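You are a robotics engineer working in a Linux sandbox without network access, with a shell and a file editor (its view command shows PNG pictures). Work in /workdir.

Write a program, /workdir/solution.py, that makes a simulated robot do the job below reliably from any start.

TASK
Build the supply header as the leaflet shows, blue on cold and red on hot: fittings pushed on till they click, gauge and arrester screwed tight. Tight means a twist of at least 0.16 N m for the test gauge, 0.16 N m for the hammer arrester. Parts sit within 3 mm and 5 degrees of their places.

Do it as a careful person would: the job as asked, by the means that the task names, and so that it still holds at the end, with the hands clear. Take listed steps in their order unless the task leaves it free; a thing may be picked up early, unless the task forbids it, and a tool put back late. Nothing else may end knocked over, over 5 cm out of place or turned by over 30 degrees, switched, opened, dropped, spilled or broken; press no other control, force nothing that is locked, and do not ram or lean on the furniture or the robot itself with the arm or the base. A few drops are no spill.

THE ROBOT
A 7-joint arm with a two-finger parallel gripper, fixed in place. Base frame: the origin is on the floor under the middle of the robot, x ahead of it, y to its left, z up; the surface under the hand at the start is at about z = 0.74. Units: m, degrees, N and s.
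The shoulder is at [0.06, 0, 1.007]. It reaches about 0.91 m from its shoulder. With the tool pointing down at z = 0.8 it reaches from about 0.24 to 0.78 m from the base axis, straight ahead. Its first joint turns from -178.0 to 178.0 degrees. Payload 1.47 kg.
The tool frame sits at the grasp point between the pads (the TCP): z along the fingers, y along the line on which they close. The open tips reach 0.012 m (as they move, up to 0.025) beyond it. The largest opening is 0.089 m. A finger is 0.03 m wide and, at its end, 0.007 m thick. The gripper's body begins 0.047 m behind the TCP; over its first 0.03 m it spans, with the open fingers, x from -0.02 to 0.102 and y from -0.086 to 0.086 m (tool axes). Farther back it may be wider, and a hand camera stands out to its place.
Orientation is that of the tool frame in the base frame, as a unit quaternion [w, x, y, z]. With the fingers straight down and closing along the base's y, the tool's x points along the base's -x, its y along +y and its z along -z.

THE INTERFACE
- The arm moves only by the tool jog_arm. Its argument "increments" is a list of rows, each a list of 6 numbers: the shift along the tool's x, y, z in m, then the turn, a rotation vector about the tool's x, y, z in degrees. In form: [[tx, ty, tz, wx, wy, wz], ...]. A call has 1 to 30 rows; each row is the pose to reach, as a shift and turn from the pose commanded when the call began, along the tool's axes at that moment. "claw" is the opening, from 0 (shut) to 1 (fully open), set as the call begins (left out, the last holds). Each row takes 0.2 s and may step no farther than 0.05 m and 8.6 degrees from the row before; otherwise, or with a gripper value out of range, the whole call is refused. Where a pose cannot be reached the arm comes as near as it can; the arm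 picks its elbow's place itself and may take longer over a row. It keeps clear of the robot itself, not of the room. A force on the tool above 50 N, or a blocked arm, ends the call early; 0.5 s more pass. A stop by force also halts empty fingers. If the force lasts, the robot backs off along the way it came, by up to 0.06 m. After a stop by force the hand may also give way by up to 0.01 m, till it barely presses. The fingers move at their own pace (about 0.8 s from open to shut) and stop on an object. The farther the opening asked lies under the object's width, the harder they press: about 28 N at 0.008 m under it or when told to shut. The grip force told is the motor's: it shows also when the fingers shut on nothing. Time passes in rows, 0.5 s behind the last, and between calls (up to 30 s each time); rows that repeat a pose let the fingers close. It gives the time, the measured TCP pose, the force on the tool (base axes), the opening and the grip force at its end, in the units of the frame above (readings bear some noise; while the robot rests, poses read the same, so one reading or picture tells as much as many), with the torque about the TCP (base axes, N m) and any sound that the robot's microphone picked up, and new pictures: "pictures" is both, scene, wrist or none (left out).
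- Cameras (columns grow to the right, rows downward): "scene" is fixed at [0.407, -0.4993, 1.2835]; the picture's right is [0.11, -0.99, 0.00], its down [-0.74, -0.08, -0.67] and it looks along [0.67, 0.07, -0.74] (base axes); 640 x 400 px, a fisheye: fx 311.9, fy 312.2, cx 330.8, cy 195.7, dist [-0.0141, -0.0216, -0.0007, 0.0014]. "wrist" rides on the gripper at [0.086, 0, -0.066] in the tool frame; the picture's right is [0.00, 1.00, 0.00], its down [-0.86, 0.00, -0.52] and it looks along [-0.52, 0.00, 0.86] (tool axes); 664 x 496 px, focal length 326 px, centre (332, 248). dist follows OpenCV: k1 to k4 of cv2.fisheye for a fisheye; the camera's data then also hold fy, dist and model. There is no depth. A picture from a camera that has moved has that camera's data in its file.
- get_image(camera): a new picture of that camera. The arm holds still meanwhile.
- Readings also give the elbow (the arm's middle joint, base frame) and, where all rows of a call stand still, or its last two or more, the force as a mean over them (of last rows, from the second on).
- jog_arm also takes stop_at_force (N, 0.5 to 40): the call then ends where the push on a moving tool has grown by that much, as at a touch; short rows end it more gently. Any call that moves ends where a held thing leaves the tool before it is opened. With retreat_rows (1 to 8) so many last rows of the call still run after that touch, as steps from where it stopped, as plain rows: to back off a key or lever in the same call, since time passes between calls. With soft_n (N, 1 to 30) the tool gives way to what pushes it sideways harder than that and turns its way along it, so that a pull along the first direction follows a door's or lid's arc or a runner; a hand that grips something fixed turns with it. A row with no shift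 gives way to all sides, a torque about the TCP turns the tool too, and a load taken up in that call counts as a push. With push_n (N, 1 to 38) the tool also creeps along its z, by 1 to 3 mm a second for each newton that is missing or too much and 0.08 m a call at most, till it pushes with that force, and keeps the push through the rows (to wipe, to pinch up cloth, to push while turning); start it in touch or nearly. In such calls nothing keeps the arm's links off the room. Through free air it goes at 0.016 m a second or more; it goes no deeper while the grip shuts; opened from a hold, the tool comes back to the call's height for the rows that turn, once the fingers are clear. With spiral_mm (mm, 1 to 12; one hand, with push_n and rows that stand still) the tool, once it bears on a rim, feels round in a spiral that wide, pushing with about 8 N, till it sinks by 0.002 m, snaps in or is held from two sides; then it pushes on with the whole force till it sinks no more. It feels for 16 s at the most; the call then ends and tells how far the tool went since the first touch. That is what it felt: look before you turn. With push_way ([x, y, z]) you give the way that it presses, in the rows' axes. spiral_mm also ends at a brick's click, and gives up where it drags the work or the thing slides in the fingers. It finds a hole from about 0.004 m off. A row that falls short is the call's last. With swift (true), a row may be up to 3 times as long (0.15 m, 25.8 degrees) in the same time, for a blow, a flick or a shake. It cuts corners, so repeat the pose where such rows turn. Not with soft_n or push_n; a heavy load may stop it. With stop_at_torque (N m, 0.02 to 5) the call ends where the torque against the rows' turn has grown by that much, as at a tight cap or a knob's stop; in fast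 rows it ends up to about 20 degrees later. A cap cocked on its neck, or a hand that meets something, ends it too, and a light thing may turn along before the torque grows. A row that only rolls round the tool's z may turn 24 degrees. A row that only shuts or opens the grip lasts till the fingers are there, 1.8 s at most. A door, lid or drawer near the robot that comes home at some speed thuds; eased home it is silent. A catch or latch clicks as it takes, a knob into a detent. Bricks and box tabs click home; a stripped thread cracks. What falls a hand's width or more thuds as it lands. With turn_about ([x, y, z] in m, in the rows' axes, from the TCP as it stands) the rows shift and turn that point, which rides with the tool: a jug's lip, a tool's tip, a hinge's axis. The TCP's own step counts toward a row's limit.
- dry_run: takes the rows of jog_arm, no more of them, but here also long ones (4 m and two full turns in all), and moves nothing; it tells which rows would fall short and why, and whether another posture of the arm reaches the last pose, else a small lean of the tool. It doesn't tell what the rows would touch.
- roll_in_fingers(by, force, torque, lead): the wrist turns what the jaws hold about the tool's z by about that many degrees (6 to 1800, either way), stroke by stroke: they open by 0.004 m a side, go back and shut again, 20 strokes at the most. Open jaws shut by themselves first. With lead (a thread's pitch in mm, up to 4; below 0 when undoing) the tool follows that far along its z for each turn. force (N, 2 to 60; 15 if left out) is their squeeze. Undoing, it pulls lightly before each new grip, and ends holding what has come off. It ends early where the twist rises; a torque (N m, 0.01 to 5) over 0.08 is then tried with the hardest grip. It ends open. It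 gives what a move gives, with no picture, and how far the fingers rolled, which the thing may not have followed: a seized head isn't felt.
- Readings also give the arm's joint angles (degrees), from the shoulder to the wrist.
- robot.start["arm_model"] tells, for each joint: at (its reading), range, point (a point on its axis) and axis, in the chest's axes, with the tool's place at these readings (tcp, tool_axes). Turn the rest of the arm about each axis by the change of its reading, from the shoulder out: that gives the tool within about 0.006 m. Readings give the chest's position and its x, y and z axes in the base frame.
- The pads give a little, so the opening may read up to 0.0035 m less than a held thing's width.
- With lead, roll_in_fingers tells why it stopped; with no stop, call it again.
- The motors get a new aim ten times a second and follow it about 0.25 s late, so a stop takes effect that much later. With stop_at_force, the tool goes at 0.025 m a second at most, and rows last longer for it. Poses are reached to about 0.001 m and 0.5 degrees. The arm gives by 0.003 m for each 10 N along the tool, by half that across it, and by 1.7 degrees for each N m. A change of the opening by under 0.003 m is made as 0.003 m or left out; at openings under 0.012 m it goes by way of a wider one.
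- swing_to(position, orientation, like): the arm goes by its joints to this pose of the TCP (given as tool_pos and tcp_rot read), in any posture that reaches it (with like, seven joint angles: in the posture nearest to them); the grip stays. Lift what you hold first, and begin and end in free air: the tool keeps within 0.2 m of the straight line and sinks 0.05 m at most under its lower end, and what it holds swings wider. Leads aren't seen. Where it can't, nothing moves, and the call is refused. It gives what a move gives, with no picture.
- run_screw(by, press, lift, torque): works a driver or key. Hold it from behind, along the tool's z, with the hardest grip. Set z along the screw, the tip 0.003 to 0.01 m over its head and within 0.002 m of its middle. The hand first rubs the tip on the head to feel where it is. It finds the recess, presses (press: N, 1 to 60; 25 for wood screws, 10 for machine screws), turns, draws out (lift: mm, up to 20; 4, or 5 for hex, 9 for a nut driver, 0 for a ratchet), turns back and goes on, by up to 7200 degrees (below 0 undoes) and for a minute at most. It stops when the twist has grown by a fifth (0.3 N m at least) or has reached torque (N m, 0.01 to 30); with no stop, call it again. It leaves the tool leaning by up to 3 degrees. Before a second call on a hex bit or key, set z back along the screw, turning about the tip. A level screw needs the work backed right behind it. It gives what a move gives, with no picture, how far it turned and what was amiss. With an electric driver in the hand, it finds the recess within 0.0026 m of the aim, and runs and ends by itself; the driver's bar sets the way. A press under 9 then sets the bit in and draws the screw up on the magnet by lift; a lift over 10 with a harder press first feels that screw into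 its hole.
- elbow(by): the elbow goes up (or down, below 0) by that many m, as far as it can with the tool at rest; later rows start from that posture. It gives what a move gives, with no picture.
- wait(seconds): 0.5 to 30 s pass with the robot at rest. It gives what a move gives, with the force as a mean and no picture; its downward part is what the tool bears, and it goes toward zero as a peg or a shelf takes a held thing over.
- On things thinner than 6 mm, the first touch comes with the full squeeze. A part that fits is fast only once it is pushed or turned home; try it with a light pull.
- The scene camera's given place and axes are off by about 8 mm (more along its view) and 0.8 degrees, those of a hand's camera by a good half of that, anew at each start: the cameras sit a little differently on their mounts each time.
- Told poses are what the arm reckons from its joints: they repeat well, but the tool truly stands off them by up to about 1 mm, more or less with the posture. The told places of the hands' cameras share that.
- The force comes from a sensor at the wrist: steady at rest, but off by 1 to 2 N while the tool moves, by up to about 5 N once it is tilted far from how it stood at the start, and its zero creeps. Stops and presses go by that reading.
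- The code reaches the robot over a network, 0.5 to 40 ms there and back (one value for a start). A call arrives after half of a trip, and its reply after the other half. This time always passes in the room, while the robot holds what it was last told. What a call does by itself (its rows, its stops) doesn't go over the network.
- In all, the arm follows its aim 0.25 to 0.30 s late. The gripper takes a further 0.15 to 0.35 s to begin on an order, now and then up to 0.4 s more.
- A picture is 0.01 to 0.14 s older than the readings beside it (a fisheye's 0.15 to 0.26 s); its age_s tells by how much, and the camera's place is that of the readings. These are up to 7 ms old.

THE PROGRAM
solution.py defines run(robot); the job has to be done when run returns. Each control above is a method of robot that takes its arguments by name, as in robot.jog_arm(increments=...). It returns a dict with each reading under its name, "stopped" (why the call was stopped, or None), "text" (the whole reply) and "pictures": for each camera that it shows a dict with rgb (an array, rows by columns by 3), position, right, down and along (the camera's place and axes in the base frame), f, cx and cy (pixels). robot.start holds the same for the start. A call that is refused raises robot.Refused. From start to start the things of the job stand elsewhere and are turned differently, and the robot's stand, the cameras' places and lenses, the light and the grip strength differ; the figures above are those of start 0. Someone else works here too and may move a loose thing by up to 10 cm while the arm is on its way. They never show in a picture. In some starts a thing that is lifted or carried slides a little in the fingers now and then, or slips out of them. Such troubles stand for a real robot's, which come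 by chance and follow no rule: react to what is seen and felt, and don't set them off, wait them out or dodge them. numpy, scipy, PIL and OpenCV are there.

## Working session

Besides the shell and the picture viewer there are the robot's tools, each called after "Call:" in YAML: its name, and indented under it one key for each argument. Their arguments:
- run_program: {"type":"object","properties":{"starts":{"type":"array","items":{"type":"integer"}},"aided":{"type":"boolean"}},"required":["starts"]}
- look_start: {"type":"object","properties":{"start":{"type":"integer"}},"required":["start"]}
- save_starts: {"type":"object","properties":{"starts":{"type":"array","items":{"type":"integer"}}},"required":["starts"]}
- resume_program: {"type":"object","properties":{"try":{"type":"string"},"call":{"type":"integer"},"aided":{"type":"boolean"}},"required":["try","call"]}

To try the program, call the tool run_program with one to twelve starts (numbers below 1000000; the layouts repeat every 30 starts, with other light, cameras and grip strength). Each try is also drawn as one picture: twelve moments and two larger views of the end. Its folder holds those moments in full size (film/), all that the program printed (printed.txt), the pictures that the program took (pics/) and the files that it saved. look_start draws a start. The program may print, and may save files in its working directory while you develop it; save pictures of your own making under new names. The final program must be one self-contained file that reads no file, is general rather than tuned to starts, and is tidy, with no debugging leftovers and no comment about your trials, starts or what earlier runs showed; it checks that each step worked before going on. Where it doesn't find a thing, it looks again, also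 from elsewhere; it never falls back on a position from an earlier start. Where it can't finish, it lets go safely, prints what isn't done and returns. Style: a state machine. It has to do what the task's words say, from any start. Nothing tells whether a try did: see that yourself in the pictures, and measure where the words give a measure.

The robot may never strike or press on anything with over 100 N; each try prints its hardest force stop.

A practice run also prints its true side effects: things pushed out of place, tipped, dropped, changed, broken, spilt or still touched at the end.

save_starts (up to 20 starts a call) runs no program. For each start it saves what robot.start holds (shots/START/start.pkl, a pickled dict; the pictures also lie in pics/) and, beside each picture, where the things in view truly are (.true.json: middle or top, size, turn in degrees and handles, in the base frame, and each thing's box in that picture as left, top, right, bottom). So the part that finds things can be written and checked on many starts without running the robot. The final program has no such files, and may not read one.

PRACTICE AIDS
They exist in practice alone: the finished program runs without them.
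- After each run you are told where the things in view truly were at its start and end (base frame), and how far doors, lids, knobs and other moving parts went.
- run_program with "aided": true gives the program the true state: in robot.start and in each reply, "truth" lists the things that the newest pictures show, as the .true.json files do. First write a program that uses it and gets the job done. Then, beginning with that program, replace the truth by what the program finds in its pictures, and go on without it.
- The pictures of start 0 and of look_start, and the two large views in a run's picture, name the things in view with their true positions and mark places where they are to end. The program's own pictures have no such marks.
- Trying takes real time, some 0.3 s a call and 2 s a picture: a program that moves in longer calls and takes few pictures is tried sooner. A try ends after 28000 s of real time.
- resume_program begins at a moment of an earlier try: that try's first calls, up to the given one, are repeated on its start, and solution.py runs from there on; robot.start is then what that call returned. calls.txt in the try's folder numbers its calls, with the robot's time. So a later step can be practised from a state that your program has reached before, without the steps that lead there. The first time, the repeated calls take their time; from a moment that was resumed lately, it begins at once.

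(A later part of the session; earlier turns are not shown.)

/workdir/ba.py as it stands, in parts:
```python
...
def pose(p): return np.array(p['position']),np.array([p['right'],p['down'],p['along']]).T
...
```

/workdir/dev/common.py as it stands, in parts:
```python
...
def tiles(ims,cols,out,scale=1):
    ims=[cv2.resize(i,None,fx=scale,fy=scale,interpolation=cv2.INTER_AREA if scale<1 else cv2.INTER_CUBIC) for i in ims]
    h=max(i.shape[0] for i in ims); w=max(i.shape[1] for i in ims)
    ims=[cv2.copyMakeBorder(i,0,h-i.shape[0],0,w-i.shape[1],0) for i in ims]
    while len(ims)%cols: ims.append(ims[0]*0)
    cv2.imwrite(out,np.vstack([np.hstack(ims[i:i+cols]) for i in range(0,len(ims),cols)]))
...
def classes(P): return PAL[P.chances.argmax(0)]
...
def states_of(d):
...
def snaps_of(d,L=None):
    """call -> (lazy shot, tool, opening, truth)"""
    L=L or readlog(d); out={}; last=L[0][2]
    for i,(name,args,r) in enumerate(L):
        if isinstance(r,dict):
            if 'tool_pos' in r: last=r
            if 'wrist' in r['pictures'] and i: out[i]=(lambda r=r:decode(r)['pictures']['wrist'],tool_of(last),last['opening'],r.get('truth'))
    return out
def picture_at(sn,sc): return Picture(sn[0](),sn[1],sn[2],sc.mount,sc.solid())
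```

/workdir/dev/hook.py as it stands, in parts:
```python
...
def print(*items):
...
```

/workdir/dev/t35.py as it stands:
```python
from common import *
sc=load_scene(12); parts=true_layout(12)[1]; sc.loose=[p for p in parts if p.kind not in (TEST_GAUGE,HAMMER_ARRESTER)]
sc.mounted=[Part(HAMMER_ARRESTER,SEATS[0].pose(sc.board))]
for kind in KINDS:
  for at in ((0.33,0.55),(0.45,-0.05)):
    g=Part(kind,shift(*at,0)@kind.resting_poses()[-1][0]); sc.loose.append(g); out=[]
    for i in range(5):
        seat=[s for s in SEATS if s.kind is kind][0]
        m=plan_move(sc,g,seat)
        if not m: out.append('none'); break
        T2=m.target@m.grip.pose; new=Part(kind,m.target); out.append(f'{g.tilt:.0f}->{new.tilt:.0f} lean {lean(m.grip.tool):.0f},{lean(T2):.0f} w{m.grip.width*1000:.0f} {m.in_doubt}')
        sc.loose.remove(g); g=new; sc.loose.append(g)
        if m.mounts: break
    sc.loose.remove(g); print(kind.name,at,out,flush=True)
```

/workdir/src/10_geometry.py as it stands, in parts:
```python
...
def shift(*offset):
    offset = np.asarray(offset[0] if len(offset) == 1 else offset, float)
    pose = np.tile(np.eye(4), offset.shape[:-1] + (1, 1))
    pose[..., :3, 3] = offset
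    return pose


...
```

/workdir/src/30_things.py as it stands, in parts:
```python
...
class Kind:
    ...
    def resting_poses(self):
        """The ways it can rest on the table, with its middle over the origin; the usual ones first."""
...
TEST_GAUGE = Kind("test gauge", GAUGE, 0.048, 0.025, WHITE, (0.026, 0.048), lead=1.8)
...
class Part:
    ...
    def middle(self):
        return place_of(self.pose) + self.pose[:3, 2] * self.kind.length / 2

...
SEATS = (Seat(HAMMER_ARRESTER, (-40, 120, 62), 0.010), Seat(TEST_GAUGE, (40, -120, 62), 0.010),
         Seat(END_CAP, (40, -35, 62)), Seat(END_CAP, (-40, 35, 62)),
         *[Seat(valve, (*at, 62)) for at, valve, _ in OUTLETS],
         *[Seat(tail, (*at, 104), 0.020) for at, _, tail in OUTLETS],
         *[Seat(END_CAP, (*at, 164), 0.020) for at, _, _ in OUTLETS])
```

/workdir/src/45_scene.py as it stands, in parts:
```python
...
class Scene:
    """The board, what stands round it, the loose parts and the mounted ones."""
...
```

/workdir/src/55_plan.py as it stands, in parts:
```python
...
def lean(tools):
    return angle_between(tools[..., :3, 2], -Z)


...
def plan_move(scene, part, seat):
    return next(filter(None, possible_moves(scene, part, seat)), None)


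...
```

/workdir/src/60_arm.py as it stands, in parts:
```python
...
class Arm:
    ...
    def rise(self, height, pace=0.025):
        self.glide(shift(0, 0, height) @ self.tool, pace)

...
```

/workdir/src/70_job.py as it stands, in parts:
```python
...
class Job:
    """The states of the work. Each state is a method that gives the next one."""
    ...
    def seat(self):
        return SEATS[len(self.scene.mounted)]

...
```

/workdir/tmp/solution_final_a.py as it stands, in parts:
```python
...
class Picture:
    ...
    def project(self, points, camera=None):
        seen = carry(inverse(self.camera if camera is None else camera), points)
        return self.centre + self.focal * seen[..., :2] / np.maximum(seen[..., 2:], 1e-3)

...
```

View /workdir/tmp/a.png

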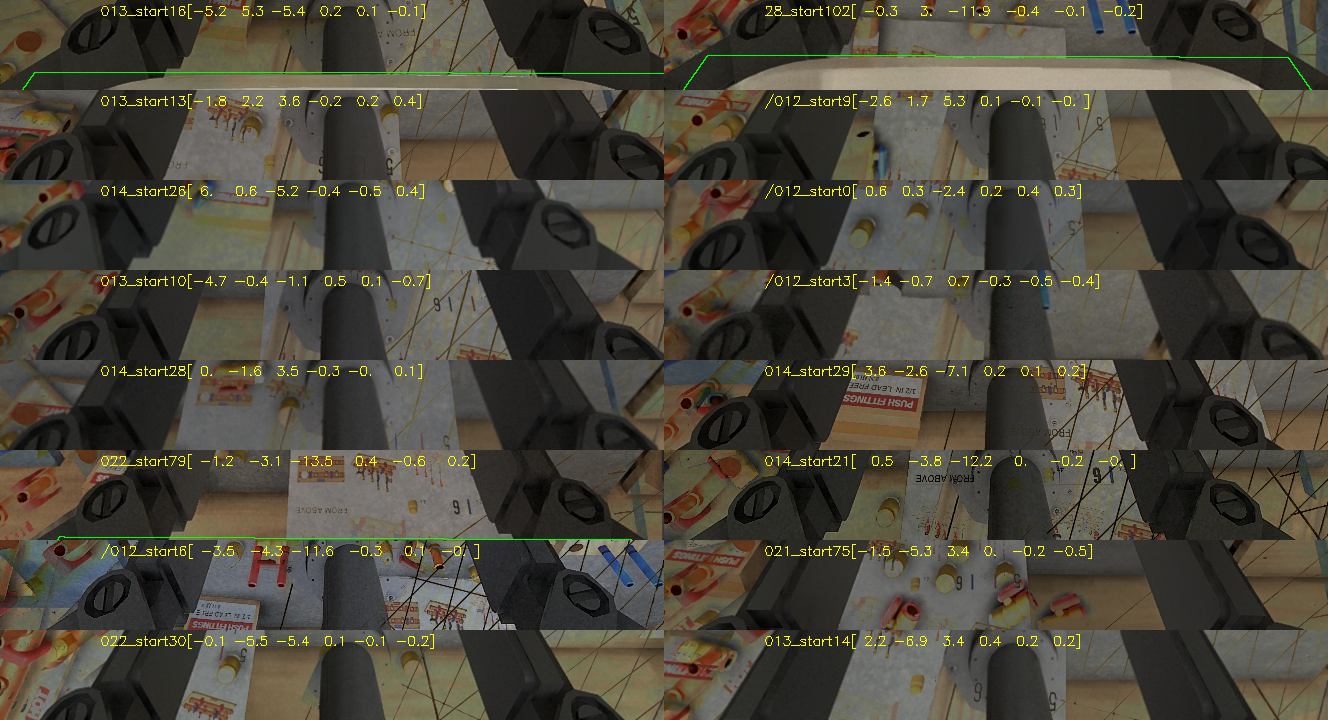

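```bash
cd /workdir; grep -n "fingers(\|\.fingers\|HAND_ROWS" src/*.py dev/mock.py | grep -v "^src/70"; cat dev/ed.py; cat dev/t30.py; cat dev/t4.py; cat dev/t7.py; cat dev/t14.py
```

```text
src/30_things.py:55:def fingers(opening):
src/40_vision.py:10:HAND_ROWS = 12       # the lowest rows of a picture show the hand's own body
src/40_vision.py:23:        self.fingers, self.fans = fingers(opening).at(tool).painted(ANY), {}
src/40_vision.py:24:        self.chances = self.classify(self.render(around + self.fingers, 8)[0] == GREY)
src/40_vision.py:68:        eye, scene = place_of(camera), solid + others + self.fingers
src/40_vision.py:152:        self.support[:, -HAND_ROWS:] = 0
src/40_vision.py:153:        self.discount(known + picture.fingers)
src/60_arm.py:83:            reply = self.note(self.robot.roll_in_fingers(by=degrees, lead=np.sign(degrees) * lead, **options))
dev/mock.py:85:    def roll_in_fingers(s,by,lead,torque=None):
dev/mock.py:95:        C=s.tool@CAMERA; solid=s.sc.solid()+fingers(s.open).at(s.tool)
def sub(path, old, new, count=1):
    path = "/workdir/" + path
    s = open(path).read()
    assert s.count(old) >= 1, (path, old)
    open(path, "w").write(s.replace(old, new, count))
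def between(path, start, end, new):
    path = "/workdir/" + path
    s = open(path).read(); i = s.index(start); j = s.index(end, i + 1) if end else len(s)
    open(path, "w").write(s[:i] + new + s[j:])
G,B,T,V,S,K,P,A,J = ("src/" + n + ".py" for n in "10_geometry 20_solid 30_things 40_vision 45_scene 50_kinematics 55_plan 60_arm 70_job".split())
import sys; sys.path.insert(0,'/workdir/dev')
from common import *
import resource
d=sys.argv[1]; upto=int(sys.argv[2]) if len(sys.argv)>2 else 10**9
f=open(d+'/log.pkl','rb')
class Done(BaseException): pass
class R:
    class Refused(Exception): pass
    def __init__(s): s.start=decode(pickle.load(f)[2]); s.n=0; s.t=time.process_time(); s.peak=0
    def __getattr__(s,name):
        def call(**a):
            s.n+=1; dt=time.process_time()-s.t; m=rss()
            if dt>2 or m[1]>s.peak+15: print(s.n,name,'dt %.1f'%dt,m,flush=True); s.peak=m[1]
            try: nm,args,r=pickle.load(f)
            except EOFError: raise Done
            if s.n>upto: raise Done
            if nm!=name: print('diverged',s.n,nm,name); raise Done
            s.t=time.process_time()
            if isinstance(r,str): raise s.Refused(r)
            return decode(r)
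        return call
print(rss())
try: S.run(R())
except Done: pass
print('end',rss())
from common import *
N=[int(a) for a in sys.argv[1:]] or range(30)
def cmp(parts,found):
    out=[]; used=set(); worst=[0,0]
    for p in parts:
        f=min(found,key=lambda f:norm(f.middle-p.middle)) if found else None
        d=norm(f.middle-p.middle) if f else 9
        if d>0.02: out.append(f'MISS {p.kind.name} {p.middle.round(2)}'); continue
        used.add(f); a=angle_between(f.pose[:3,2],p.pose[:3,2]); l=angle_between(f.pose[:3,0],p.pose[:3,0]) if p.kind.lever else 0
        if f.kind is not p.kind or a>12 or l>15 or d>0.007: out.append(f'BAD {p.kind.name} {p.middle.round(2)} as {f.kind.name} d{d*1000:.0f} a{a:.0f} l{l:.0f}')
        else: worst=np.maximum(worst,[d*1000,max(a,l)])
    out+=[f'EXTRA {f.kind.name} {f.middle.round(2)} t{f.tilt:.0f}' for f in found if f not in used]
    return np.round(worst,1),out
if __name__=='__main__':
  for n in N:
    board,parts,oth=true_layout(n); sh=shots_of(survey_dir(n)); sc=Scene(); T=[time.time()]
    mk=lambda i:Picture(*sh[i][:3],sc.mount,sc.fixtures())
    for i in (2,3,1,4,0,5):
        if sc.find_board(mk(i)): break
    e0=step_of(inverse(board)@sc.board); T.append(time.time())
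    az=heading(place_of(board)-SHOULDER); ok=sc.calibrate([mk(i) for i in range(10) if i>5 or abs(-75+30*i-az)<50]); e=step_of(inverse(board)@sc.board); T.append(time.time())
    az=heading(place_of(board)-SHOULDER); Ps=[mk(i) for i in range(10) if i>5 or abs(-75+30*i-az)<62]
    ok2=sc.find_props(Ps); T.append(time.time())
    racks=[(step_of(inverse(board)@r.frame[0])[[0,1,5]]*[1000,1000,1]).round() for r in sc.props[1:]]
    lf=[t for t in oth if t['name']=='leaflet']
    L=sc.props[0].frame[0] if sc.props else np.eye(4); le=(np.round((place_of(L)-lf[0]['centre'])[:2]*1000),round(wrapped(heading(L[:3,1])-180-lf[0]['yaw']))) if lf else ''
    sc.find_parts(Ps); found=sc.loose; T.append(time.time())
    print(n,ok,ok2,(e[[0,1,5]]*[1000,1000,1]).round(1),*racks,*le,np.diff(T).round(1),*cmp(parts,found),flush=True)
    pickle.dump((sc.mount,sc.board,[vars(p) for p in sc.props]),open(f'/workdir/tmp/scene{n}.pkl','wb'))
from common import *
N=[int(a) for a in sys.argv[1:]] or range(30)
AB={END_CAP:'c',TEST_GAUGE:'G',HAMMER_ARRESTER:'A',BLUE_VALVE:'v',RED_VALVE:'v',BLUE_TAIL:'t',RED_TAIL:'t'}
def go(q,tool,solid,pts):
    g=solve(tool[None])[0]; w=route(solid,q,g,pts,1) if np.isfinite(g[0]) else None
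    if w is None and np.isfinite(g[0]): w=route(solid,q,g,pts,0.4); out.append('tight')
    if w is None: out.append('NOROUTE')
    return g if np.isfinite(g[0]) else q
def do(m):
    global q
    T=m.grip.tool; T2=m.target@m.grip.pose
    go(q,T@shift(0,0,-STAND_OFF),sc.solid(),finger_points(m.grip.opening)); sc.loose.remove(m.part)
    q=solve((shift(0,0,0.025)@T)[None])[0]
    if not np.isfinite(q[0]): out.append('NOLIFT'); q=solve(T[None])[0]
    go(q,shift(0,0,HOVER+0.018*m.mounts)@T2,sc.solid(),np.r_[finger_points(m.grip.width),carry(inverse(m.grip.pose),m.part.kind.skin[0])])
    q=solve((T2@shift(0,0,-STAND_OFF))[None])[0]
    new=Part(m.part.kind,m.target); (sc.mounted if m.mounts else sc.loose).append(new)
    out.append(f"{AB[new.kind]}{lean(T):.0f}{'e' if abs(m.grip.pose[2,1])>0.9 else ''}{'s%d'%round((m.grip.opening-m.grip.width-SLACK)/0.0008) if m.grip.opening-m.grip.width>SLACK+1e-4 else ''}{'>' if m.mounts else '^' if new.tilt<10 else '_'}{lean(T2):.0f}")
    if m.mounts and not new.kind.lead:
        P=fingertip_pose(new.middle+new.kind.length/2*Z,sc.solid(),T2)
        if P is None: out.append('NOPRESS')
        else:
            q=go(q,shift(0,0,0.026)@P,sc.solid(),finger_points(0))
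            if lean(P)>1: out[-1]+=f'p{lean(P):.0f}'
    if m.mounts and new.kind.lever:
        P=pose_over(new,sc.solid())
        if P is None: out.append('NOVIEW'); return new
        q=go(q,P,sc.solid(),finger_points(0.06))
        if (inverse(new.pose)@P)[0,0]>0: out[-1]+='N'
    return new
for n in N:
    sc=load_scene(n); sc.loose=true_layout(n)[1]; out=[]; t0=time.time(); q=np.array([0,-10,0,105,0,80,0.])
    for p in list(sc.loose):
        if gets_walled_in(sc,p):
            out.append('PARK'); m=plan_move(sc,p,None)
            if m: do(m)
            else: out.append('FAIL '+p.kind.name+str(p.middle.round(3)))
    for seat in SEATS:
        for k in range(4):
            m=None
            for p in sorted([p for p in sc.loose if p.kind is seat.kind],key=lambda p:(p.tilt>10,norm(p.middle-place_of(seat.pose(sc.board))))):
                m=plan_move(sc,p,seat)
                if m: break
            if not m: out.append('FAIL '+p.kind.name+str(p.middle.round(3))); sc.mounted.append(Part(seat.kind,seat.pose(sc.board))); break
            do(m)
            if m.mounts: break
        else: out.append('LOOP')
    print(n,round(time.time()-t0),*out,flush=True)
# planner on dropped parts that have rolled against things: t14.py seed count
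from common import *
rng=np.random.default_rng(int(sys.argv[1])); fails=[]; AB={END_CAP:'c',TEST_GAUGE:'G',HAMMER_ARRESTER:'A',BLUE_VALVE:'v',RED_VALVE:'v',BLUE_TAIL:'t',RED_TAIL:'t'}
def ground(k,P,sc):
    pts=carry(P,k.fine_skin[0]); return shift(0,0,TABLE_Z-pts[:,2].min())@P
def make(rng):
    n=int(rng.integers(30)); sc=load_scene(n); parts=true_layout(n)[1]
    i=int(rng.choice(16,p=np.array([2.5,1.2,1,1,2.5,2.5,2.5,2.5,1,1,1,1,1,1,1,1])/23.7)); k=SEATS[i].kind
    for s in SEATS[:i+1]: parts.remove(min([p for p in parts if p.kind is s.kind],key=lambda p:norm(p.middle-place_of(sc.board))))
    sc.loose=parts; sc.mounted=[Part(s.kind,s.pose(sc.board)) for s in SEATS[:i]]; solid=sc.solid(); solid=solid.only(place_of(solid.frame)[:,2]>TABLE_Z)
    while True:
        R=k.resting_poses(); u=rng.random()
        P=R[0][0] if u<0.07 and k.length<0.07 else R[-1][0] if u<0.14 and k.length<0.07 else R[1+rng.integers(len(R)-2)][0]
        if k.lever and u>0.75: P=P@turn(Z,rng.choice([101,-79,-101,79]))
        if k is TEST_GAUGE and u>0.3: P=turn(X,62)@shift(0,0,-0.024)
        at=carry(sc.board,np.array([[rng.uniform(-0.25,0.2),rng.uniform(-0.4,0.4),0]]))[0]*[1,1,0]
        P=shift(at)@ground(k,turn(Z,rng.uniform(0,360))@P,sc); on=BOARD.only([0]).at(sc.board).distance(carry(P,k.fine_skin[0])*[1,1,0]+[0,0,TABLE_Z+0.005]).max()<0
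        if on: P=shift(0,0,PLATE_TOP+0.0003)@P
        gap=lambda P:solid.distance(carry(P,k.fine_skin[0])).min()
        if gap(P)<0: continue
        way=unit(np.cross(P[:3,2],Z)) if Part(k,P).lies else unit(rng.normal(size=3)*[1,1,0]); way=way*rng.choice([-1,1]); touch=False; align=rng.random()<0.6
        for _ in range(int(rng.uniform(0,90))):
            m=shift(Part(k,P).middle); opts=[shift(0.002*way)@m@turn(Z,a)@inverse(m)@P for a in ((0,3,-3,6,-6) if align else (0,))]
            ok=[Q for Q in opts if gap(Q)>0]
            if not ok: touch=True; break
            P=ok[0]
        p=Part(k,P)
        if sc.on_worktop(p.middle[None])[0] and (touch or on or rng.random()<0.3): break
    sc.loose.append(p); return n,i,sc,p,touch,on
def play(sc,p,i):
    out=[]
    for _ in range(5):
        m=plan_move(sc,p,SEATS[i])
        if not m: return out+['FAIL']
        out.append(f"{lean(m.grip.tool):.0f}{'e' if abs(m.grip.pose[2,1])>0.9 else ''}{'>' if m.mounts else '^' if Part(p.kind,m.target).tilt<10 else '_'}")
        if m.mounts: return out
        sc.loose.remove(p); p=Part(p.kind,m.target); sc.loose.append(p)
    return out+['LOOP']
if __name__=='__main__':
    ims=[]; N=int(sys.argv[2]); stat={}
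    for t in range(N):
        n,i,sc,p,touch,on=make(np.random.default_rng([int(sys.argv[1]),t])); solid=sc.solid(); out=play(sc,p,i); bad=out[-1] in('FAIL','LOOP')
        s=stat.setdefault((AB[p.kind],'on' if on else 'touch' if touch else 'free'),[0,0]); s[0]+=bad; s[1]+=1
        if bad: print(t,n,i,p.kind.name,carry(inverse(sc.board),p.middle[None])[0].round(3),round(p.tilt),*out,flush=True); ims.append(topview(solid,p.middle,0.24,200,f'{t} {AB[p.kind]} {len(out)}'))
    print(sorted(stat.items()))
    if ims: tiles(ims,6,f'/workdir/tmp/f{sys.argv[1]}.png')
```

```bash
cd /workdir; ls runs/027_start102 runs/027_start102/pics 2>/dev/null | head -20; wc -l runs/027_start102/calls.txt; sed -n 225,330p runs/027_start102/calls.txt | cut -c1-170
```

```text
runs/027_start102:
calls.txt
film.png
printed.txt
solution.py
699 runs/027_start102/calls.txt
225 486.8 s jog_arm
226 487.6 s jog_arm
227 488.4 s jog_arm
228 488.4 s get_image
229 491.9 s jog_arm
230 492.7 s jog_arm
231 493.5 s jog_arm
232 493.6 s get_image
233 497.2 s jog_arm
234 498.0 s jog_arm
235 498.8 s jog_arm
236 498.8 s get_image
237 501.5 s jog_arm
238 503.8 s swing_to
239 506.2 s jog_arm
240 507.0 s jog_arm
241 507.8 s jog_arm
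242 507.8 s get_image
243 520.0 s jog_arm
244 523.3 s swing_to
245 527.2 s jog_arm
246 528.8 s jog_arm
247 529.5 s jog_arm
248 530.9 s jog_arm
249 531.0 s get_image
250 532.5 s jog_arm
251 536.7 s jog_arm
252 537.5 s jog_arm
253 538.3 s jog_arm
254 540.4 s jog_arm
255 541.8 s jog_arm
256 542.9 s jog_arm
257 544.9 s jog_arm
258 545.7 s jog_arm
259 546.5 s jog_arm
260 546.5 s get_image
261 547.5 s jog_arm
262 548.3 s jog_arm
263 550.3 s jog_arm
264 553.4 s jog_arm
265 554.6 s jog_arm
266 555.8 s jog_arm
267 557.7 s jog_arm
268 558.6 s jog_arm
269 559.4 s jog_arm
270 560.2 s jog_arm
271 561.0 s jog_arm
272 561.0 s get_image
273 562.4 s jog_arm
274 566.6 s jog_arm
275 567.4 s jog_arm
276 568.1 s jog_arm
277 569.9 s jog_arm
278 571.3 s jog_arm
279 572.2 s jog_arm
280 573.0 s jog_arm
281 573.8 s jog_arm
282 573.8 s get_image
283 575.1 s jog_arm
284 575.9 s jog_arm
285 577.9 s jog_arm
286 581.0 s jog_arm
287 582.4 s jog_arm
288 583.7 s jog_arm
289 586.0 s jog_arm
290 586.9 s jog_arm
291 587.7 s jog_arm
292 588.5 s jog_arm
293 589.3 s jog_arm
294 589.4 s get_image
295 590.8 s jog_arm
296 594.9 s jog_arm
297 595.7 s jog_arm
298 596.5 s jog_arm
299 598.5 s jog_arm
300 599.9 s jog_arm
301 600.8 s jog_arm
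302 601.6 s jog_arm
303 602.4 s jog_arm
304 602.4 s get_image
305 603.6 s jog_arm
306 604.4 s jog_arm
307 606.3 s jog_arm
308 609.5 s jog_arm
309 610.6 s jog_arm
310 611.8 s jog_arm
311 613.6 s jog_arm
312 614.5 s jog_arm
313 615.3 s jog_arm
314 616.1 s jog_arm
315 616.9 s jog_arm
316 616.9 s get_image
317 618.4 s jog_arm
318 622.5 s jog_arm
319 623.3 s jog_arm
320 624.1 s jog_arm
321 626.1 s jog_arm
322 627.5 s jog_arm
323 628.3 s jog_arm
324 629.1 s jog_arm
325 629.9 s jog_arm
326 630.0 s get_image
327 631.1 s jog_arm
328 631.9 s jog_arm
329 633.8 s jog_arm
330 637.2 s jog_arm
```

```bash
cd /workdir/dev; export OMP_NUM_THREADS=1 OPENBLAS_NUM_THREADS=1; time python t35.py
```

```text
end cap (0.33, 0.55) ['180->90 lean 30,60 w26 True', '90->90 lean 0,0 w26 False', '90->90 lean 0,0 w26 False', '90->90 lean 0,0 w26 False', '90->90 lean 0,0 w26 False']
end cap (0.45, -0.05) ['180->90 lean 30,60 w26 True', '90->0 lean 30,60 w26 False', '0->0 lean 0,0 w26 False']
test gauge (0.33, 0.55) ['180->90 lean 30,60 w50 True', '90->0 lean 30,60 w50 False', '0->0 lean 0,0 w50 False']
test gauge (0.45, -0.05) ['180->90 lean 30,60 w50 True', '90->0 lean 30,60 w50 False', '0->0 lean 0,0 w50 False']
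hammer arrester (0.33, 0.55) ['180->180 lean 0,0 w29 False', '180->180 lean 0,0 w29 False', '180->180 lean 0,0 w29 False', '180->180 lean 0,0 w29 False', '180->180 lean 0,0 w29 False']
hammer arrester (0.45, -0.05) ['180->180 lean 0,0 w29 False', '180->180 lean 0,0 w29 False', '180->180 lean 0,0 w29 False', '180->180 lean 0,0 w29 False', '180->180 lean 0,0 w29 False']
blue valve (0.33, 0.55) ['180->90 lean 30,60 w40 True', '90->0 lean 30,60 w40 False', '0->0 lean 0,0 w26 False']
blue valve (0.45, -0.05) ['180->90 lean 30,60 w40 True', '90->0 lean 30,60 w40 False', '0->0 lean 0,0 w26 False']
red valve (0.33, 0.55) ['180->90 lean 30,60 w40 True', '90->0 lean 30,60 w40 False', '0->0 lean 0,0 w40 False']
red valve (0.45, -0.05) ['180->90 lean 30,60 w40 True', '90->0 lean 30,60 w40 False', '0->0 lean 0,0 w40 False']
blue tail (0.33, 0.55) ['180->180 lean 0,0 w16 False', '180->180 lean 0,0 w16 False', '180->180 lean 0,0 w16 False', '180->180 lean 0,0 w16 False', '180->180 lean 0,0 w16 False']
blue tail (0.45, -0.05) ['180->180 lean 0,0 w16 False', '180->180 lean 0,0 w16 False', '180->180 lean 0,0 w16 False', '180->180 lean 0,0 w16 False', '180->180 lean 0,0 w16 False']
red tail (0.33, 0.55) ['180->180 lean 0,0 w16 False', '180->180 lean 0,0 w16 False', '180->180 lean 0,0 w16 False', '180->180 lean 0,0 w16 False', '180->180 lean 0,0 w16 False']
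red tail (0.45, -0.05) ['180->180 lean 0,0 w16 False', '180->180 lean 0,0 w16 False', '180->180 lean 0,0 w16 False', '180->180 lean 0,0 w16 False', '180->180 lean 0,0 w16 False']
real	0m30.354s
user	0m28.252s
sys	0m2.087s
```

```bash
cd /workdir/dev; export OMP_NUM_THREADS=1 OPENBLAS_NUM_THREADS=1; cat > t38.py <<'EOF'
from common import *
d='/workdir/runs/028_start102'
sts=states_of(d); ks=sorted(sts)
st=[sts[k] for k in ks if len(sts[k].scene.mounted)==1][0]; sc=st.scene
for p in sc.loose: print(p.kind.name,p.middle.round(3),round(p.tilt))
first=list(sc.loose)
real=[p for p in first if p.kind is TEST_GAUGE]
for phantoms in (True,False):
  for at in ((0.45,-0.05),(0.5,0.1),(0.42,-0.25),(0.4,0.2)):
    sc.loose=[p for p in first if p.kind is not TEST_GAUGE]
    if phantoms: sc.loose+=[Part(TEST_GAUGE,shift(*a,0)@TEST_GAUGE.resting_poses()[0][0]) for a in ((0.312,-0.119),(0.329,0.061),(0.312,0.112),(0.263,-0.187))]
    kind=TEST_GAUGE
    g=Part(kind,shift(*at,0)@kind.resting_poses()[-1][0]); sc.loose.append(g); out=[]
    for i in range(5):
        m=plan_move(sc,g,SEATS[1])
        if not m: out.append('none'); break
        T2=m.target@m.grip.pose; new=Part(kind,m.target); out.append(f'{g.tilt:.0f}->{new.tilt:.0f} lean {lean(m.grip.tool):.0f},{lean(T2):.0f} {new.middle[:2].round(2)}')
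        sc.loose.remove(g); g=new; sc.loose.append(g)
        if m.mounts: break
    print(phantoms,at,out,flush=True)
EOF
time python t38.py
```

```text
blue valve [0.437 0.178 0.753] 90
red valve [ 0.816 -0.073  0.753] 90
red valve [ 0.528 -0.2    0.753] 90
test gauge [0.458 0.529 0.764] 0
blue valve [0.379 0.392 0.753] 90
blue tail [0.701 0.492 0.785] 0
blue tail [0.701 0.541 0.785] 0
end cap [0.626 0.508 0.754] 0
end cap [0.768 0.035 0.754] 0
end cap [ 0.585 -0.011  0.754] 0
end cap [0.768 0.374 0.754] 0
red tail [ 0.701 -0.16   0.785] 0
end cap [0.567 0.683 0.754] 0
red tail [ 0.7   -0.11   0.785] 0
test gauge [ 0.263 -0.187  0.765] 90
end cap [0.43  0.31  0.754] 0
True (0.45, -0.05) ['180->90 lean 30,60 [ 0.45 -0.07]', '90->0 lean 30,60 [ 0.45 -0.07]', '0->0 lean 0,0 [0.65 0.07]']
True (0.5, 0.1) ['180->180 lean 15,15 [ 0.45 -0.07]', '180->90 lean 30,60 [ 0.45 -0.07]', '90->0 lean 30,60 [ 0.45 -0.07]', '0->0 lean 0,0 [0.65 0.07]']
True (0.42, -0.25) ['180->90 lean 30,60 [ 0.41 -0.31]', '90->0 lean 30,60 [ 0.41 -0.31]', '0->0 lean 0,0 [0.65 0.07]']
True (0.4, 0.2) ['180->180 lean 0,0 [0.33 0.25]', '180->90 lean 30,60 [0.33 0.25]', '90->0 lean 30,60 [0.33 0.25]', '0->0 lean 0,0 [0.65 0.07]']
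False (0.45, -0.05) ['180->90 lean 30,60 [ 0.43 -0.07]', '90->0 lean 30,60 [ 0.43 -0.07]', '0->0 lean 0,0 [0.65 0.07]']
False (0.5, 0.1) ['180->180 lean 8,7 [ 0.43 -0.07]', '180->90 lean 30,60 [ 0.43 -0.07]', '90->0 lean 30,60 [ 0.43 -0.07]', '0->0 lean 0,0 [0.65 0.07]']
False (0.42, -0.25) ['180->90 lean 30,60 [ 0.41 -0.31]', '90->0 lean 30,60 [ 0.41 -0.31]', '0->0 lean 0,0 [0.65 0.07]']
False (0.4, 0.2) ['180->180 lean 0,0 [0.33 0.25]', '180->90 lean 30,60 [0.33 0.25]', '90->0 lean 30,60 [0.33 0.25]', '0->0 lean 0,0 [0.65 0.07]']
real	0m8.338s
user	0m8.091s
sys	0m0.236s
```

```bash
cd /workdir; cat build.sh; cat dev/hook.py; ls dev; sed -n 130,226p runs/027_start102/calls.txt | awk '{printf "%s:%s:%s ", $1,$2,substr($4,1,3)}'
```

```text
#!/bin/bash
# build.sh [dev [extra files]] : concatenates src into solution.py; the plain build drops the trace lines
cd /workdir
if [ "$1" = dev ]; then shift; cat src/*.py "$@" dev/hook.py > solution.py; else cat src/*.py | grep -v '^ *trace(' > solution.py; fi
python -m py_compile solution.py && wc -l solution.py


# ---- dev hook (not in the final program)
import pickle as _pickle, time as _time


class _Logged:
    def __init__(self, robot):
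        self._robot, self._file, self.Refused, self.start = robot, open("log.pkl", "wb"), robot.Refused, robot.start
        self.count = 0
        self._save("start", {}, robot.start)

    def _save(self, name, args, reply):
        if isinstance(reply, dict):
            reply = dict(reply)
            reply["pictures"] = {k: {**v, "rgb": cv2.imencode(".png", np.asarray(v["rgb"]), [cv2.IMWRITE_PNG_COMPRESSION, 1])[1]}
                                 for k, v in (reply.get("pictures") or {}).items()}
        _pickle.dump((name, args, reply), self._file)
        self._file.flush()

    def __getattr__(self, name):
        def call(**args):
            self.count += 1
            if name == "get_image" and _jobs:
                _Pickler(_states).dump((self.count, {k: v for k, v in vars(_jobs[0]).items() if k not in ("robot", "arm", "troubles")}))
                _states.flush()
            try:
                reply = getattr(self._robot, name)(**args)
            except self.Refused as error:
                self._save(name, args, str(error))
                raise
            self._save(name, args, reply)
            return reply
        return call


class _Pickler(_pickle.Pickler):
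    def persistent_id(self, thing):
        return thing.name if isinstance(thing, Kind) else None


import sys as _sys, types as _types
_module = _sys.modules["S"] = _types.ModuleType("S")
for _class in (Scene, Solid, Part, Move, Grips, Seat):
    _class.__module__ = "S"
    setattr(_module, _class.__name__, _class)
_jobs, _states, _init = [], open("states.pkl", "wb"), Job.__init__
Job.__init__ = lambda self, robot: (_jobs.append(self), _init(self, robot))[1]
_run = run
_robot = None
_trace = open("trace.txt", "w")


def trace(*items):
    def show(v):
        if isinstance(v, np.ndarray) and v.shape == (6,):
            return str((v * [1000, 1000, 1000, 1, 1, 1]).round(1).tolist())
        if isinstance(v, np.ndarray):
            return str((v * (1000 if abs(v).max() < 0.05 else 1)).round(1).tolist())
        if isinstance(v, float):
            return f"{v * 1000:.1f}mm" if abs(v) < 0.1 else f"{v:.2f}"
        return str(v)
    _trace.write(f"[{_robot.count}] " + " ".join(map(show, items)) + "\n")
    _trace.flush()


_print = print


def print(*items):
    if isinstance(items[0], (ValueError, IndexError, cv2.error)):
        import traceback
        trace(traceback.format_exc())
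    trace("##", *items)
    if str(items[0]).startswith(("not mounted", "the header is built")):
        _print(*items)


def run(robot):
    global _robot
    _robot = _Logged(robot)
    _run(_robot)
calls.py
common.py
drops.py
ed.py
gather.py
hook.py
mock.py
post.py
shapefit.py
slides.py
t1.py
t10.py
t11.py
t12.py
t13.py
t14.py
t15.py
t16.py
t17.py
t18.py
t19.py
t2.py
t20.py
t21.py
t22.py
t23.py
t3.py
t30.py
t31.py
t32.py
t33.py
t34.py
t35.py
t36.py
t36f.py
t37.py
t38.py
t4.py
t5.py
t6.py
t7.py
t8.py
t9.py
v1.py
v2.py
x_push.py
x_survey.py
130:217.2:jog 131:218.7:jog 132:220.9:jog 133:223.6:jog 134:288.6:rol 135:333.1:rol 136:333.9:jog 137:335.1:jog 138:336.6:jog 139:337.4:jog 140:338.2:jog 141:339.0:jog 142:341.6:jog 143:344.4:jog 144:345.6:jog 145:348.2:jog 146:349.0:jog 147:349.8:jog 148:351.4:jog 149:351.5:get 150:352.8:jog 151:357.0:jog 152:357.8:jog 153:358.6:jog 154:360.5:jog 155:361.9:jog 156:363.4:jog 157:365.9:wai 158:368.1:jog 159:373.6:jog 160:374.4:jog 161:375.2:jog 162:375.2:get 163:378.0:jog 164:381.2:swi 165:384.1:jog 166:384.9:jog 167:385.7:jog 168:385.8:get 169:389.6:jog 170:390.4:jog 171:391.2:jog 172:391.2:get 173:394.8:jog 174:395.5:jog 175:396.3:jog 176:396.4:get 177:405.7:jog 178:411.9:jog 179:412.7:jog 180:413.5:jog 181:415.1:jog 182:415.1:get 183:419.5:jog 184:424.0:swi 185:426.9:jog 186:427.6:jog 187:428.4:jog 188:428.5:get 189:432.0:jog 190:432.8:jog 191:433.6:jog 192:433.6:get 193:437.5:jog 194:438.3:jog 195:439.1:jog 196:439.1:get 197:442.7:jog 198:443.5:jog 199:444.3:jog 200:444.3:get 201:450.8:jog 202:453.8:swi 203:455.4:jog 204:456.2:jog 205:457.0:jog 206:457.0:get 207:459.4:jog 208:460.2:jog 209:461.0:jog 210:461.0:get 211:463.4:jog 212:464.1:jog 213:464.9:jog 214:465.0:get 215:468.0:jog 216:469.0:jog 217:469.8:jog 218:469.8:get 219:471.5:jog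 220:473.6:swi 221:475.4:jog 222:477.0:jog 223:477.8:jog 224:477.8:get 225:486.8:jog 226:487.6:jog 
```

```bash
cd /workdir; cat > dev/x_resume.py <<'EOF'


# ---- dev: go on from a moment with some parts mounted
_DONE, _STOP = 1, 2
MOST_EFFORTS = 6
_find_props = Scene.find_props
def _fp(self, pictures):
    self.mounted = [Part(seat.kind, seat.pose(self.board)) for seat in SEATS[:_DONE]]
    return _find_props(self, pictures)
Scene.find_props = _fp
_fb = Job.find_board
def _fb2(self):
    self.arm.rise(0.1)
    return _fb(self)
Job.find_board = _fb2
_tick = Job.tick_off
def _tick2(self):
    state = _tick(self)
    return self.finish if len(self.scene.mounted) >= _STOP else state
Job.tick_off = _tick2
EOF
./build.sh dev dev/x_resume.py
```

```text
1966 solution.py
```

Call:
resume_program:
  try: "027_start102"
  call: 294
  aided: true

```text
start 102: the program ran to its end; ended at 1926 s after 812 calls; force stops 0; side effects: none; picture: runs/029_start102/film.png
truly, at the start (base frame, m): blue shut-off valve middle [0.435, 0.183, 0.751], turned 121.0 degrees; blue pipe tail middle [0.7, 0.54, 0.785], turned -90.0 degrees; brass end cap middle [0.567, 0.681, 0.754], turned -152.0 degrees; blue shut-off valve middle [0.376, 0.397, 0.751], turned 128.0 degrees; blue pipe tail middle [0.7, 0.49, 0.785], turned -90.0 degrees; brass end cap middle [0.625, 0.506, 0.754], turned 2.0 degrees; brass end cap middle [0.766, 0.373, 0.754], turned 174.0 degrees; test gauge middle [0.457, 0.528, 0.764], turned -6.0 degrees; red shut-off valve middle [0.522, -0.197, 0.751], turned 146.0 degrees; red pipe tail middle [0.7, -0.16, 0.785], turned -90.0 degrees; brass end cap middle [0.711, 0.283, 0.754], turned 68.0 degrees; red shut-off valve middle [0.82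, -0.078, 0.751], turned -54.0 degrees; red pipe tail middle [0.7, -0.11, 0.785], turned -90.0 degrees; brass end cap middle [0.586, -0.011, 0.754], turned 65.0 degrees; brass end cap middle [0.767, 0.035, 0.754], turned -77.0 degrees; hammer arrester middle [0.432, -0.051, 0.754], turned -130.0 degrees
truly, at the end (base frame, m): blue shut-off valve middle [0.435, 0.183, 0.751], turned 121.0 degrees; blue pipe tail middle [0.7, 0.54, 0.785], turned -90.0 degrees; blue shut-off valve middle [0.376, 0.397, 0.751], turned 128.0 degrees; blue pipe tail middle [0.7, 0.49, 0.785], turned -90.0 degrees; brass end cap middle [0.766, 0.373, 0.754], turned 174.0 degrees; red shut-off valve middle [0.522, -0.197, 0.751], turned 146.0 degrees; red pipe tail middle [0.7, -0.16, 0.785], turned -90.0 degrees; brass end cap middle [0.43, 0.31, 0.754], turned 112.0 degrees; red shut-off valve middle [0.82, -0.078, 0.751], turned -54.0 degrees; red pipe tail middle [0.7, -0.11, 0.785], turned -90.0 degrees; brass end cap middle [0.586, -0.011, 0.754], turned 65.0 degrees; brass end cap middle [0.767, 0.035, 0.754], turned -77.0 degrees; hammer arrester middle [0.57, 0.31, 0.853], turned -141.0 degrees
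not mounted: test gauge, end cap, end cap, blue valve, blue valve, red valve, red valve, blue tail, blue tail, red tail, red tail, end cap, end cap, end cap, end cap
```

```bash
cd /workdir; ls -la runs/029_start102 | head -20; cat runs/029_start102/trace.txt | cut -c1-200; cmp solution.py tmp/solution_final_a.py
```

```text
total 90712
drwxr-xr-x   4 agent agent     4096 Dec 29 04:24 .
drwxr-xr-x 111 agent agent     4096 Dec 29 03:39 ..
-rw-r--r--   1 agent agent    23109 Jan  1  1970 calls.txt
drwxr-xr-x   2 agent agent     4096 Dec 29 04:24 film
-rw-r--r--   1 agent agent  1660424 Jan  1  1970 film.png
-rw-r--r--   1 agent agent 90069911 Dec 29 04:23 log.pkl
drwxr-xr-x   2 agent agent    20480 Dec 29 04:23 pics
-rw-r--r--   1 agent agent      166 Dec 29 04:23 printed.txt
-rw-r--r--   1 agent agent    98675 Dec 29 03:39 solution.py
-rw-r--r--   1 agent agent   979448 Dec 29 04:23 states.pkl
-rw-r--r--   1 agent agent     3881 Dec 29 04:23 trace.txt
[44] ## found 16 parts
[52] confirm 0.0mm -1.00
[52] ## the test gauge or a part near it has been moved
[68] around ['test gauge']
[108] inspect test gauge [0.3, -0.1, 0.8] 56.32 4 None
[126] inspect test gauge [0.3, 0.1, 0.8] 59.79 4 None
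[143] free [-0.7, 1.0, -3.8, 8.8, 3.4, 0.1] [0.3, 0.5, 0.8] 175.94
[143] inspect test gauge [0.3, 0.5, 0.8] 152.89 4 ('test gauge', array([0.3297, 0.5491, 0.7637]), 180)
[143] around []
[151] confirm 0.44 0.66
[151] see test gauge [0.5, 0.2, -0.3, 0.0, -0.0, -0.0] shift 12.0mm
[154] grip 49.3mm 50.0mm 30.06 [-0.3, 0.2, 0.2]
[161] fits 0.26 [-0.2, 0.1, -0.6, 0.0, -0.7, 0.0]
[161] fits 0.29 [-14.6, -0.0, 8.9, -0.0, 29.8, -0.0]
[165] down [0.5, -0.7, 0.6] [-0.4, 0.2, 0.7]
[203] free [-0.9, -0.3, -0.4, 5.9, -13.0, -2.4] [0.3, 0.5, 0.8] 8.87
[203] inspect test gauge [0.3, 0.5, 0.8] 99.86 4 ('end cap', array([0.3201, 0.5481, 0.7645]), 9)
[221] inspect test gauge [0.3, 0.1, 0.8] 90.00 4 None
[239] inspect test gauge [0.4, 0.1, 0.8] 90.00 4 None
[239] around ['test gauge']
[276] inspect test gauge [0.3, -0.0, 0.8] 90.00 4 None
[294] inspect test gauge [0.3, 0.1, 0.8] 90.00 4 None
[312] inspect test gauge [0.3, -0.1, 0.8] 90.00 4 None
[312] around ['test gauge']
[348] inspect test gauge [0.4, -0.3, 0.8] 90.00 4 None
[366] inspect test gauge [0.3, -0.2, 0.8] 90.00 4 None
[366] around ['test gauge']
[388] around ['test gauge']
[388] ## no test gauge is within reach
[464] free [0.1, -0.5, -1.2, 0.3, 1.5, 0.2] [0.4, 0.3, 0.8] 1.55
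[464] inspect end cap [0.4, 0.3, 0.8] 0.0mm 4 ('end cap', array([0.4298, 0.31  , 0.7541]), 0)
[484] free [-0.0, 0.1, -1.3, 2.6, -2.4, 0.2] [0.6, 0.7, 0.8] 3.56
[484] inspect end cap [0.6, 0.7, 0.8] 0.0mm 4 ('end cap', array([0.5677, 0.6818, 0.7541]), 0)
[502] free [-0.1, 0.1, -0.1, -4.9, -5.5, 0.5] [0.4, 0.4, 0.8] 89.80
[502] inspect end cap [0.4, 0.4, 0.8] 90.00 4 ('blue valve', array([0.3801, 0.3918, 0.7526]), 90)
[518] free [1.7, 1.8, 0.4, 0.9, -5.2, 8.3] [0.3, 0.5, 0.8] 92.28
[518] inspect end cap [0.3, 0.5, 0.8] 11.39 4 ('test gauge', array([0.3329, 0.5493, 0.7647]), 90)
[536] inspect blue valve [0.4, 0.4, 0.8] 90.68 4 None
[556] free [-0.9, -1.2, -1.1, 2.6, -1.9, 0.2] [0.6, 0.5, 0.8] 3.24
[556] inspect end cap [0.6, 0.5, 0.8] 90.00 4 ('end cap', array([0.6254, 0.5065, 0.7541]), 0)
[574] free [-0.6, 0.4, 1.2, -6.7, -0.0, -1.6] [0.4, 0.2, 0.8] 89.97
[574] inspect end cap [0.4, 0.2, 0.8] 180.00 4 ('blue valve', array([0.4386, 0.178 , 0.7526]), 90)
[574] around ['end cap', 'red tail', 'red tail']
[617] free [-1.1, -0.4, -1.4, 1.6, -1.0, 0.1] [0.8, 0.4, 0.8] 1.87
[617] inspect end cap [0.8, 0.4, 0.8] 0.0mm 4 ('end cap', array([0.7666, 0.373 , 0.7541]), 0)
[635] inspect red tail [0.7, -0.1, 0.8] 127.86 4 None
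[655] inspect red tail [0.9, -0.2, 0.8] 45.73 4 None
[655] around ['red tail', 'red tail']
[692] free [0.1, -0.7, -1.1, 3.0, 1.1, 0.0] [0.7, -0.2, 0.8] 0.21
[692] ring 0.038243055 0.105166316
[692] inspect red tail [0.7, -0.2, 0.8] 68.70 4 ('red tail', array([ 0.7003, -0.1596,  0.7952]), 0)
[692] around ['red tail']
[714] around ['red tail']
[720] confirm 0.60 0.13
[720] see test gauge [1.1, -0.3, -0.6, 0.1, 0.0, 0.2] shift 12.0mm
[725] grip 49.3mm 50.0mm 30.04 [-0.1, 0.1, 0.0]
[728] ## stopped in row 20: the held thing left the tool; the commanded pose is now the measured one
[768] free [-1.3, -2.7, 0.4, 6.4, 2.3, 0.0] [0.5, 0.7, 0.8] 177.53
[768] inspect test gauge [0.5, 0.7, 0.8] 173.56 4 ('test gauge', array([0.4788, 0.6812, 0.7637]), 180)
[768] around ['red tail']
[807] free [0.4, -0.7, -11.0, -0.8, -1.1, 0.0] [0.7, -0.1, 0.8] 0.29
[807] ring 0.9919958 0.072669744
[807] inspect red tail [0.7, -0.1, 0.8] 178.92 4 ('red tail', array([ 0.7003, -0.1099,  0.7838]), 0)
[807] around []
[812] ## not mounted: test gauge, end cap, end cap, blue valve, blue valve, red valve, red valve, blue tail, blue tail, red tail, red tail, end cap, end cap, end cap, end cap
solution.py tmp/solution_final_a.py differ: byte 38907, line 733
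```

```bash
cd /workdir; cp tmp/solution_final_a.py solution.py
cd dev; export OMP_NUM_THREADS=1 OPENBLAS_NUM_THREADS=1; cat > t39.py <<'EOF'
from common import *
d='/workdir/runs/029_start102'
SN=snaps_of(d); sts=states_of(d); ims=[]
for lo,hi,at in ((127,143,[0.33,0.549,0.764]),(186,203,[0.333,0.549,0.764]),(503,518,[0.333,0.549,0.764])):
    for c in [c for c in SN if lo<=c<=hi][-4:]:
        sc=sts[c].scene; p=picture_at(SN[c],sc); u,v=p.project(np.array([at]))[0].astype(int)
        crop=lambda im:cv2.copyMakeBorder(im,80,80,80,80,0)[v:v+160,u:u+160]
        a=cv2.resize(crop(np.ascontiguousarray(p.rgb[...,::-1].astype('u1'))),None,fx=2,fy=2,interpolation=cv2.INTER_CUBIC); cv2.putText(a,str(c),(3,14),0,0.5,(0,255,0),1)
        b=crop(classes(p)); a[-107:,-107:]=cv2.resize(b,(107,107),interpolation=cv2.INTER_NEAREST); ims.append(a)
    print([ (t['centre'],t['tilt'],t['yaw']) for t in SN[c][3] or [] if 'gauge' in t['name']])
tiles(ims,4,'/workdir/tmp/a.png')
EOF
python t39.py
```

```text
[([0.329, 0.549, 0.764], 180, -176.0)]
[([0.332, 0.549, 0.765], 93, -87.0)]
[([0.332, 0.549, 0.765], 93, -87.0)]
```

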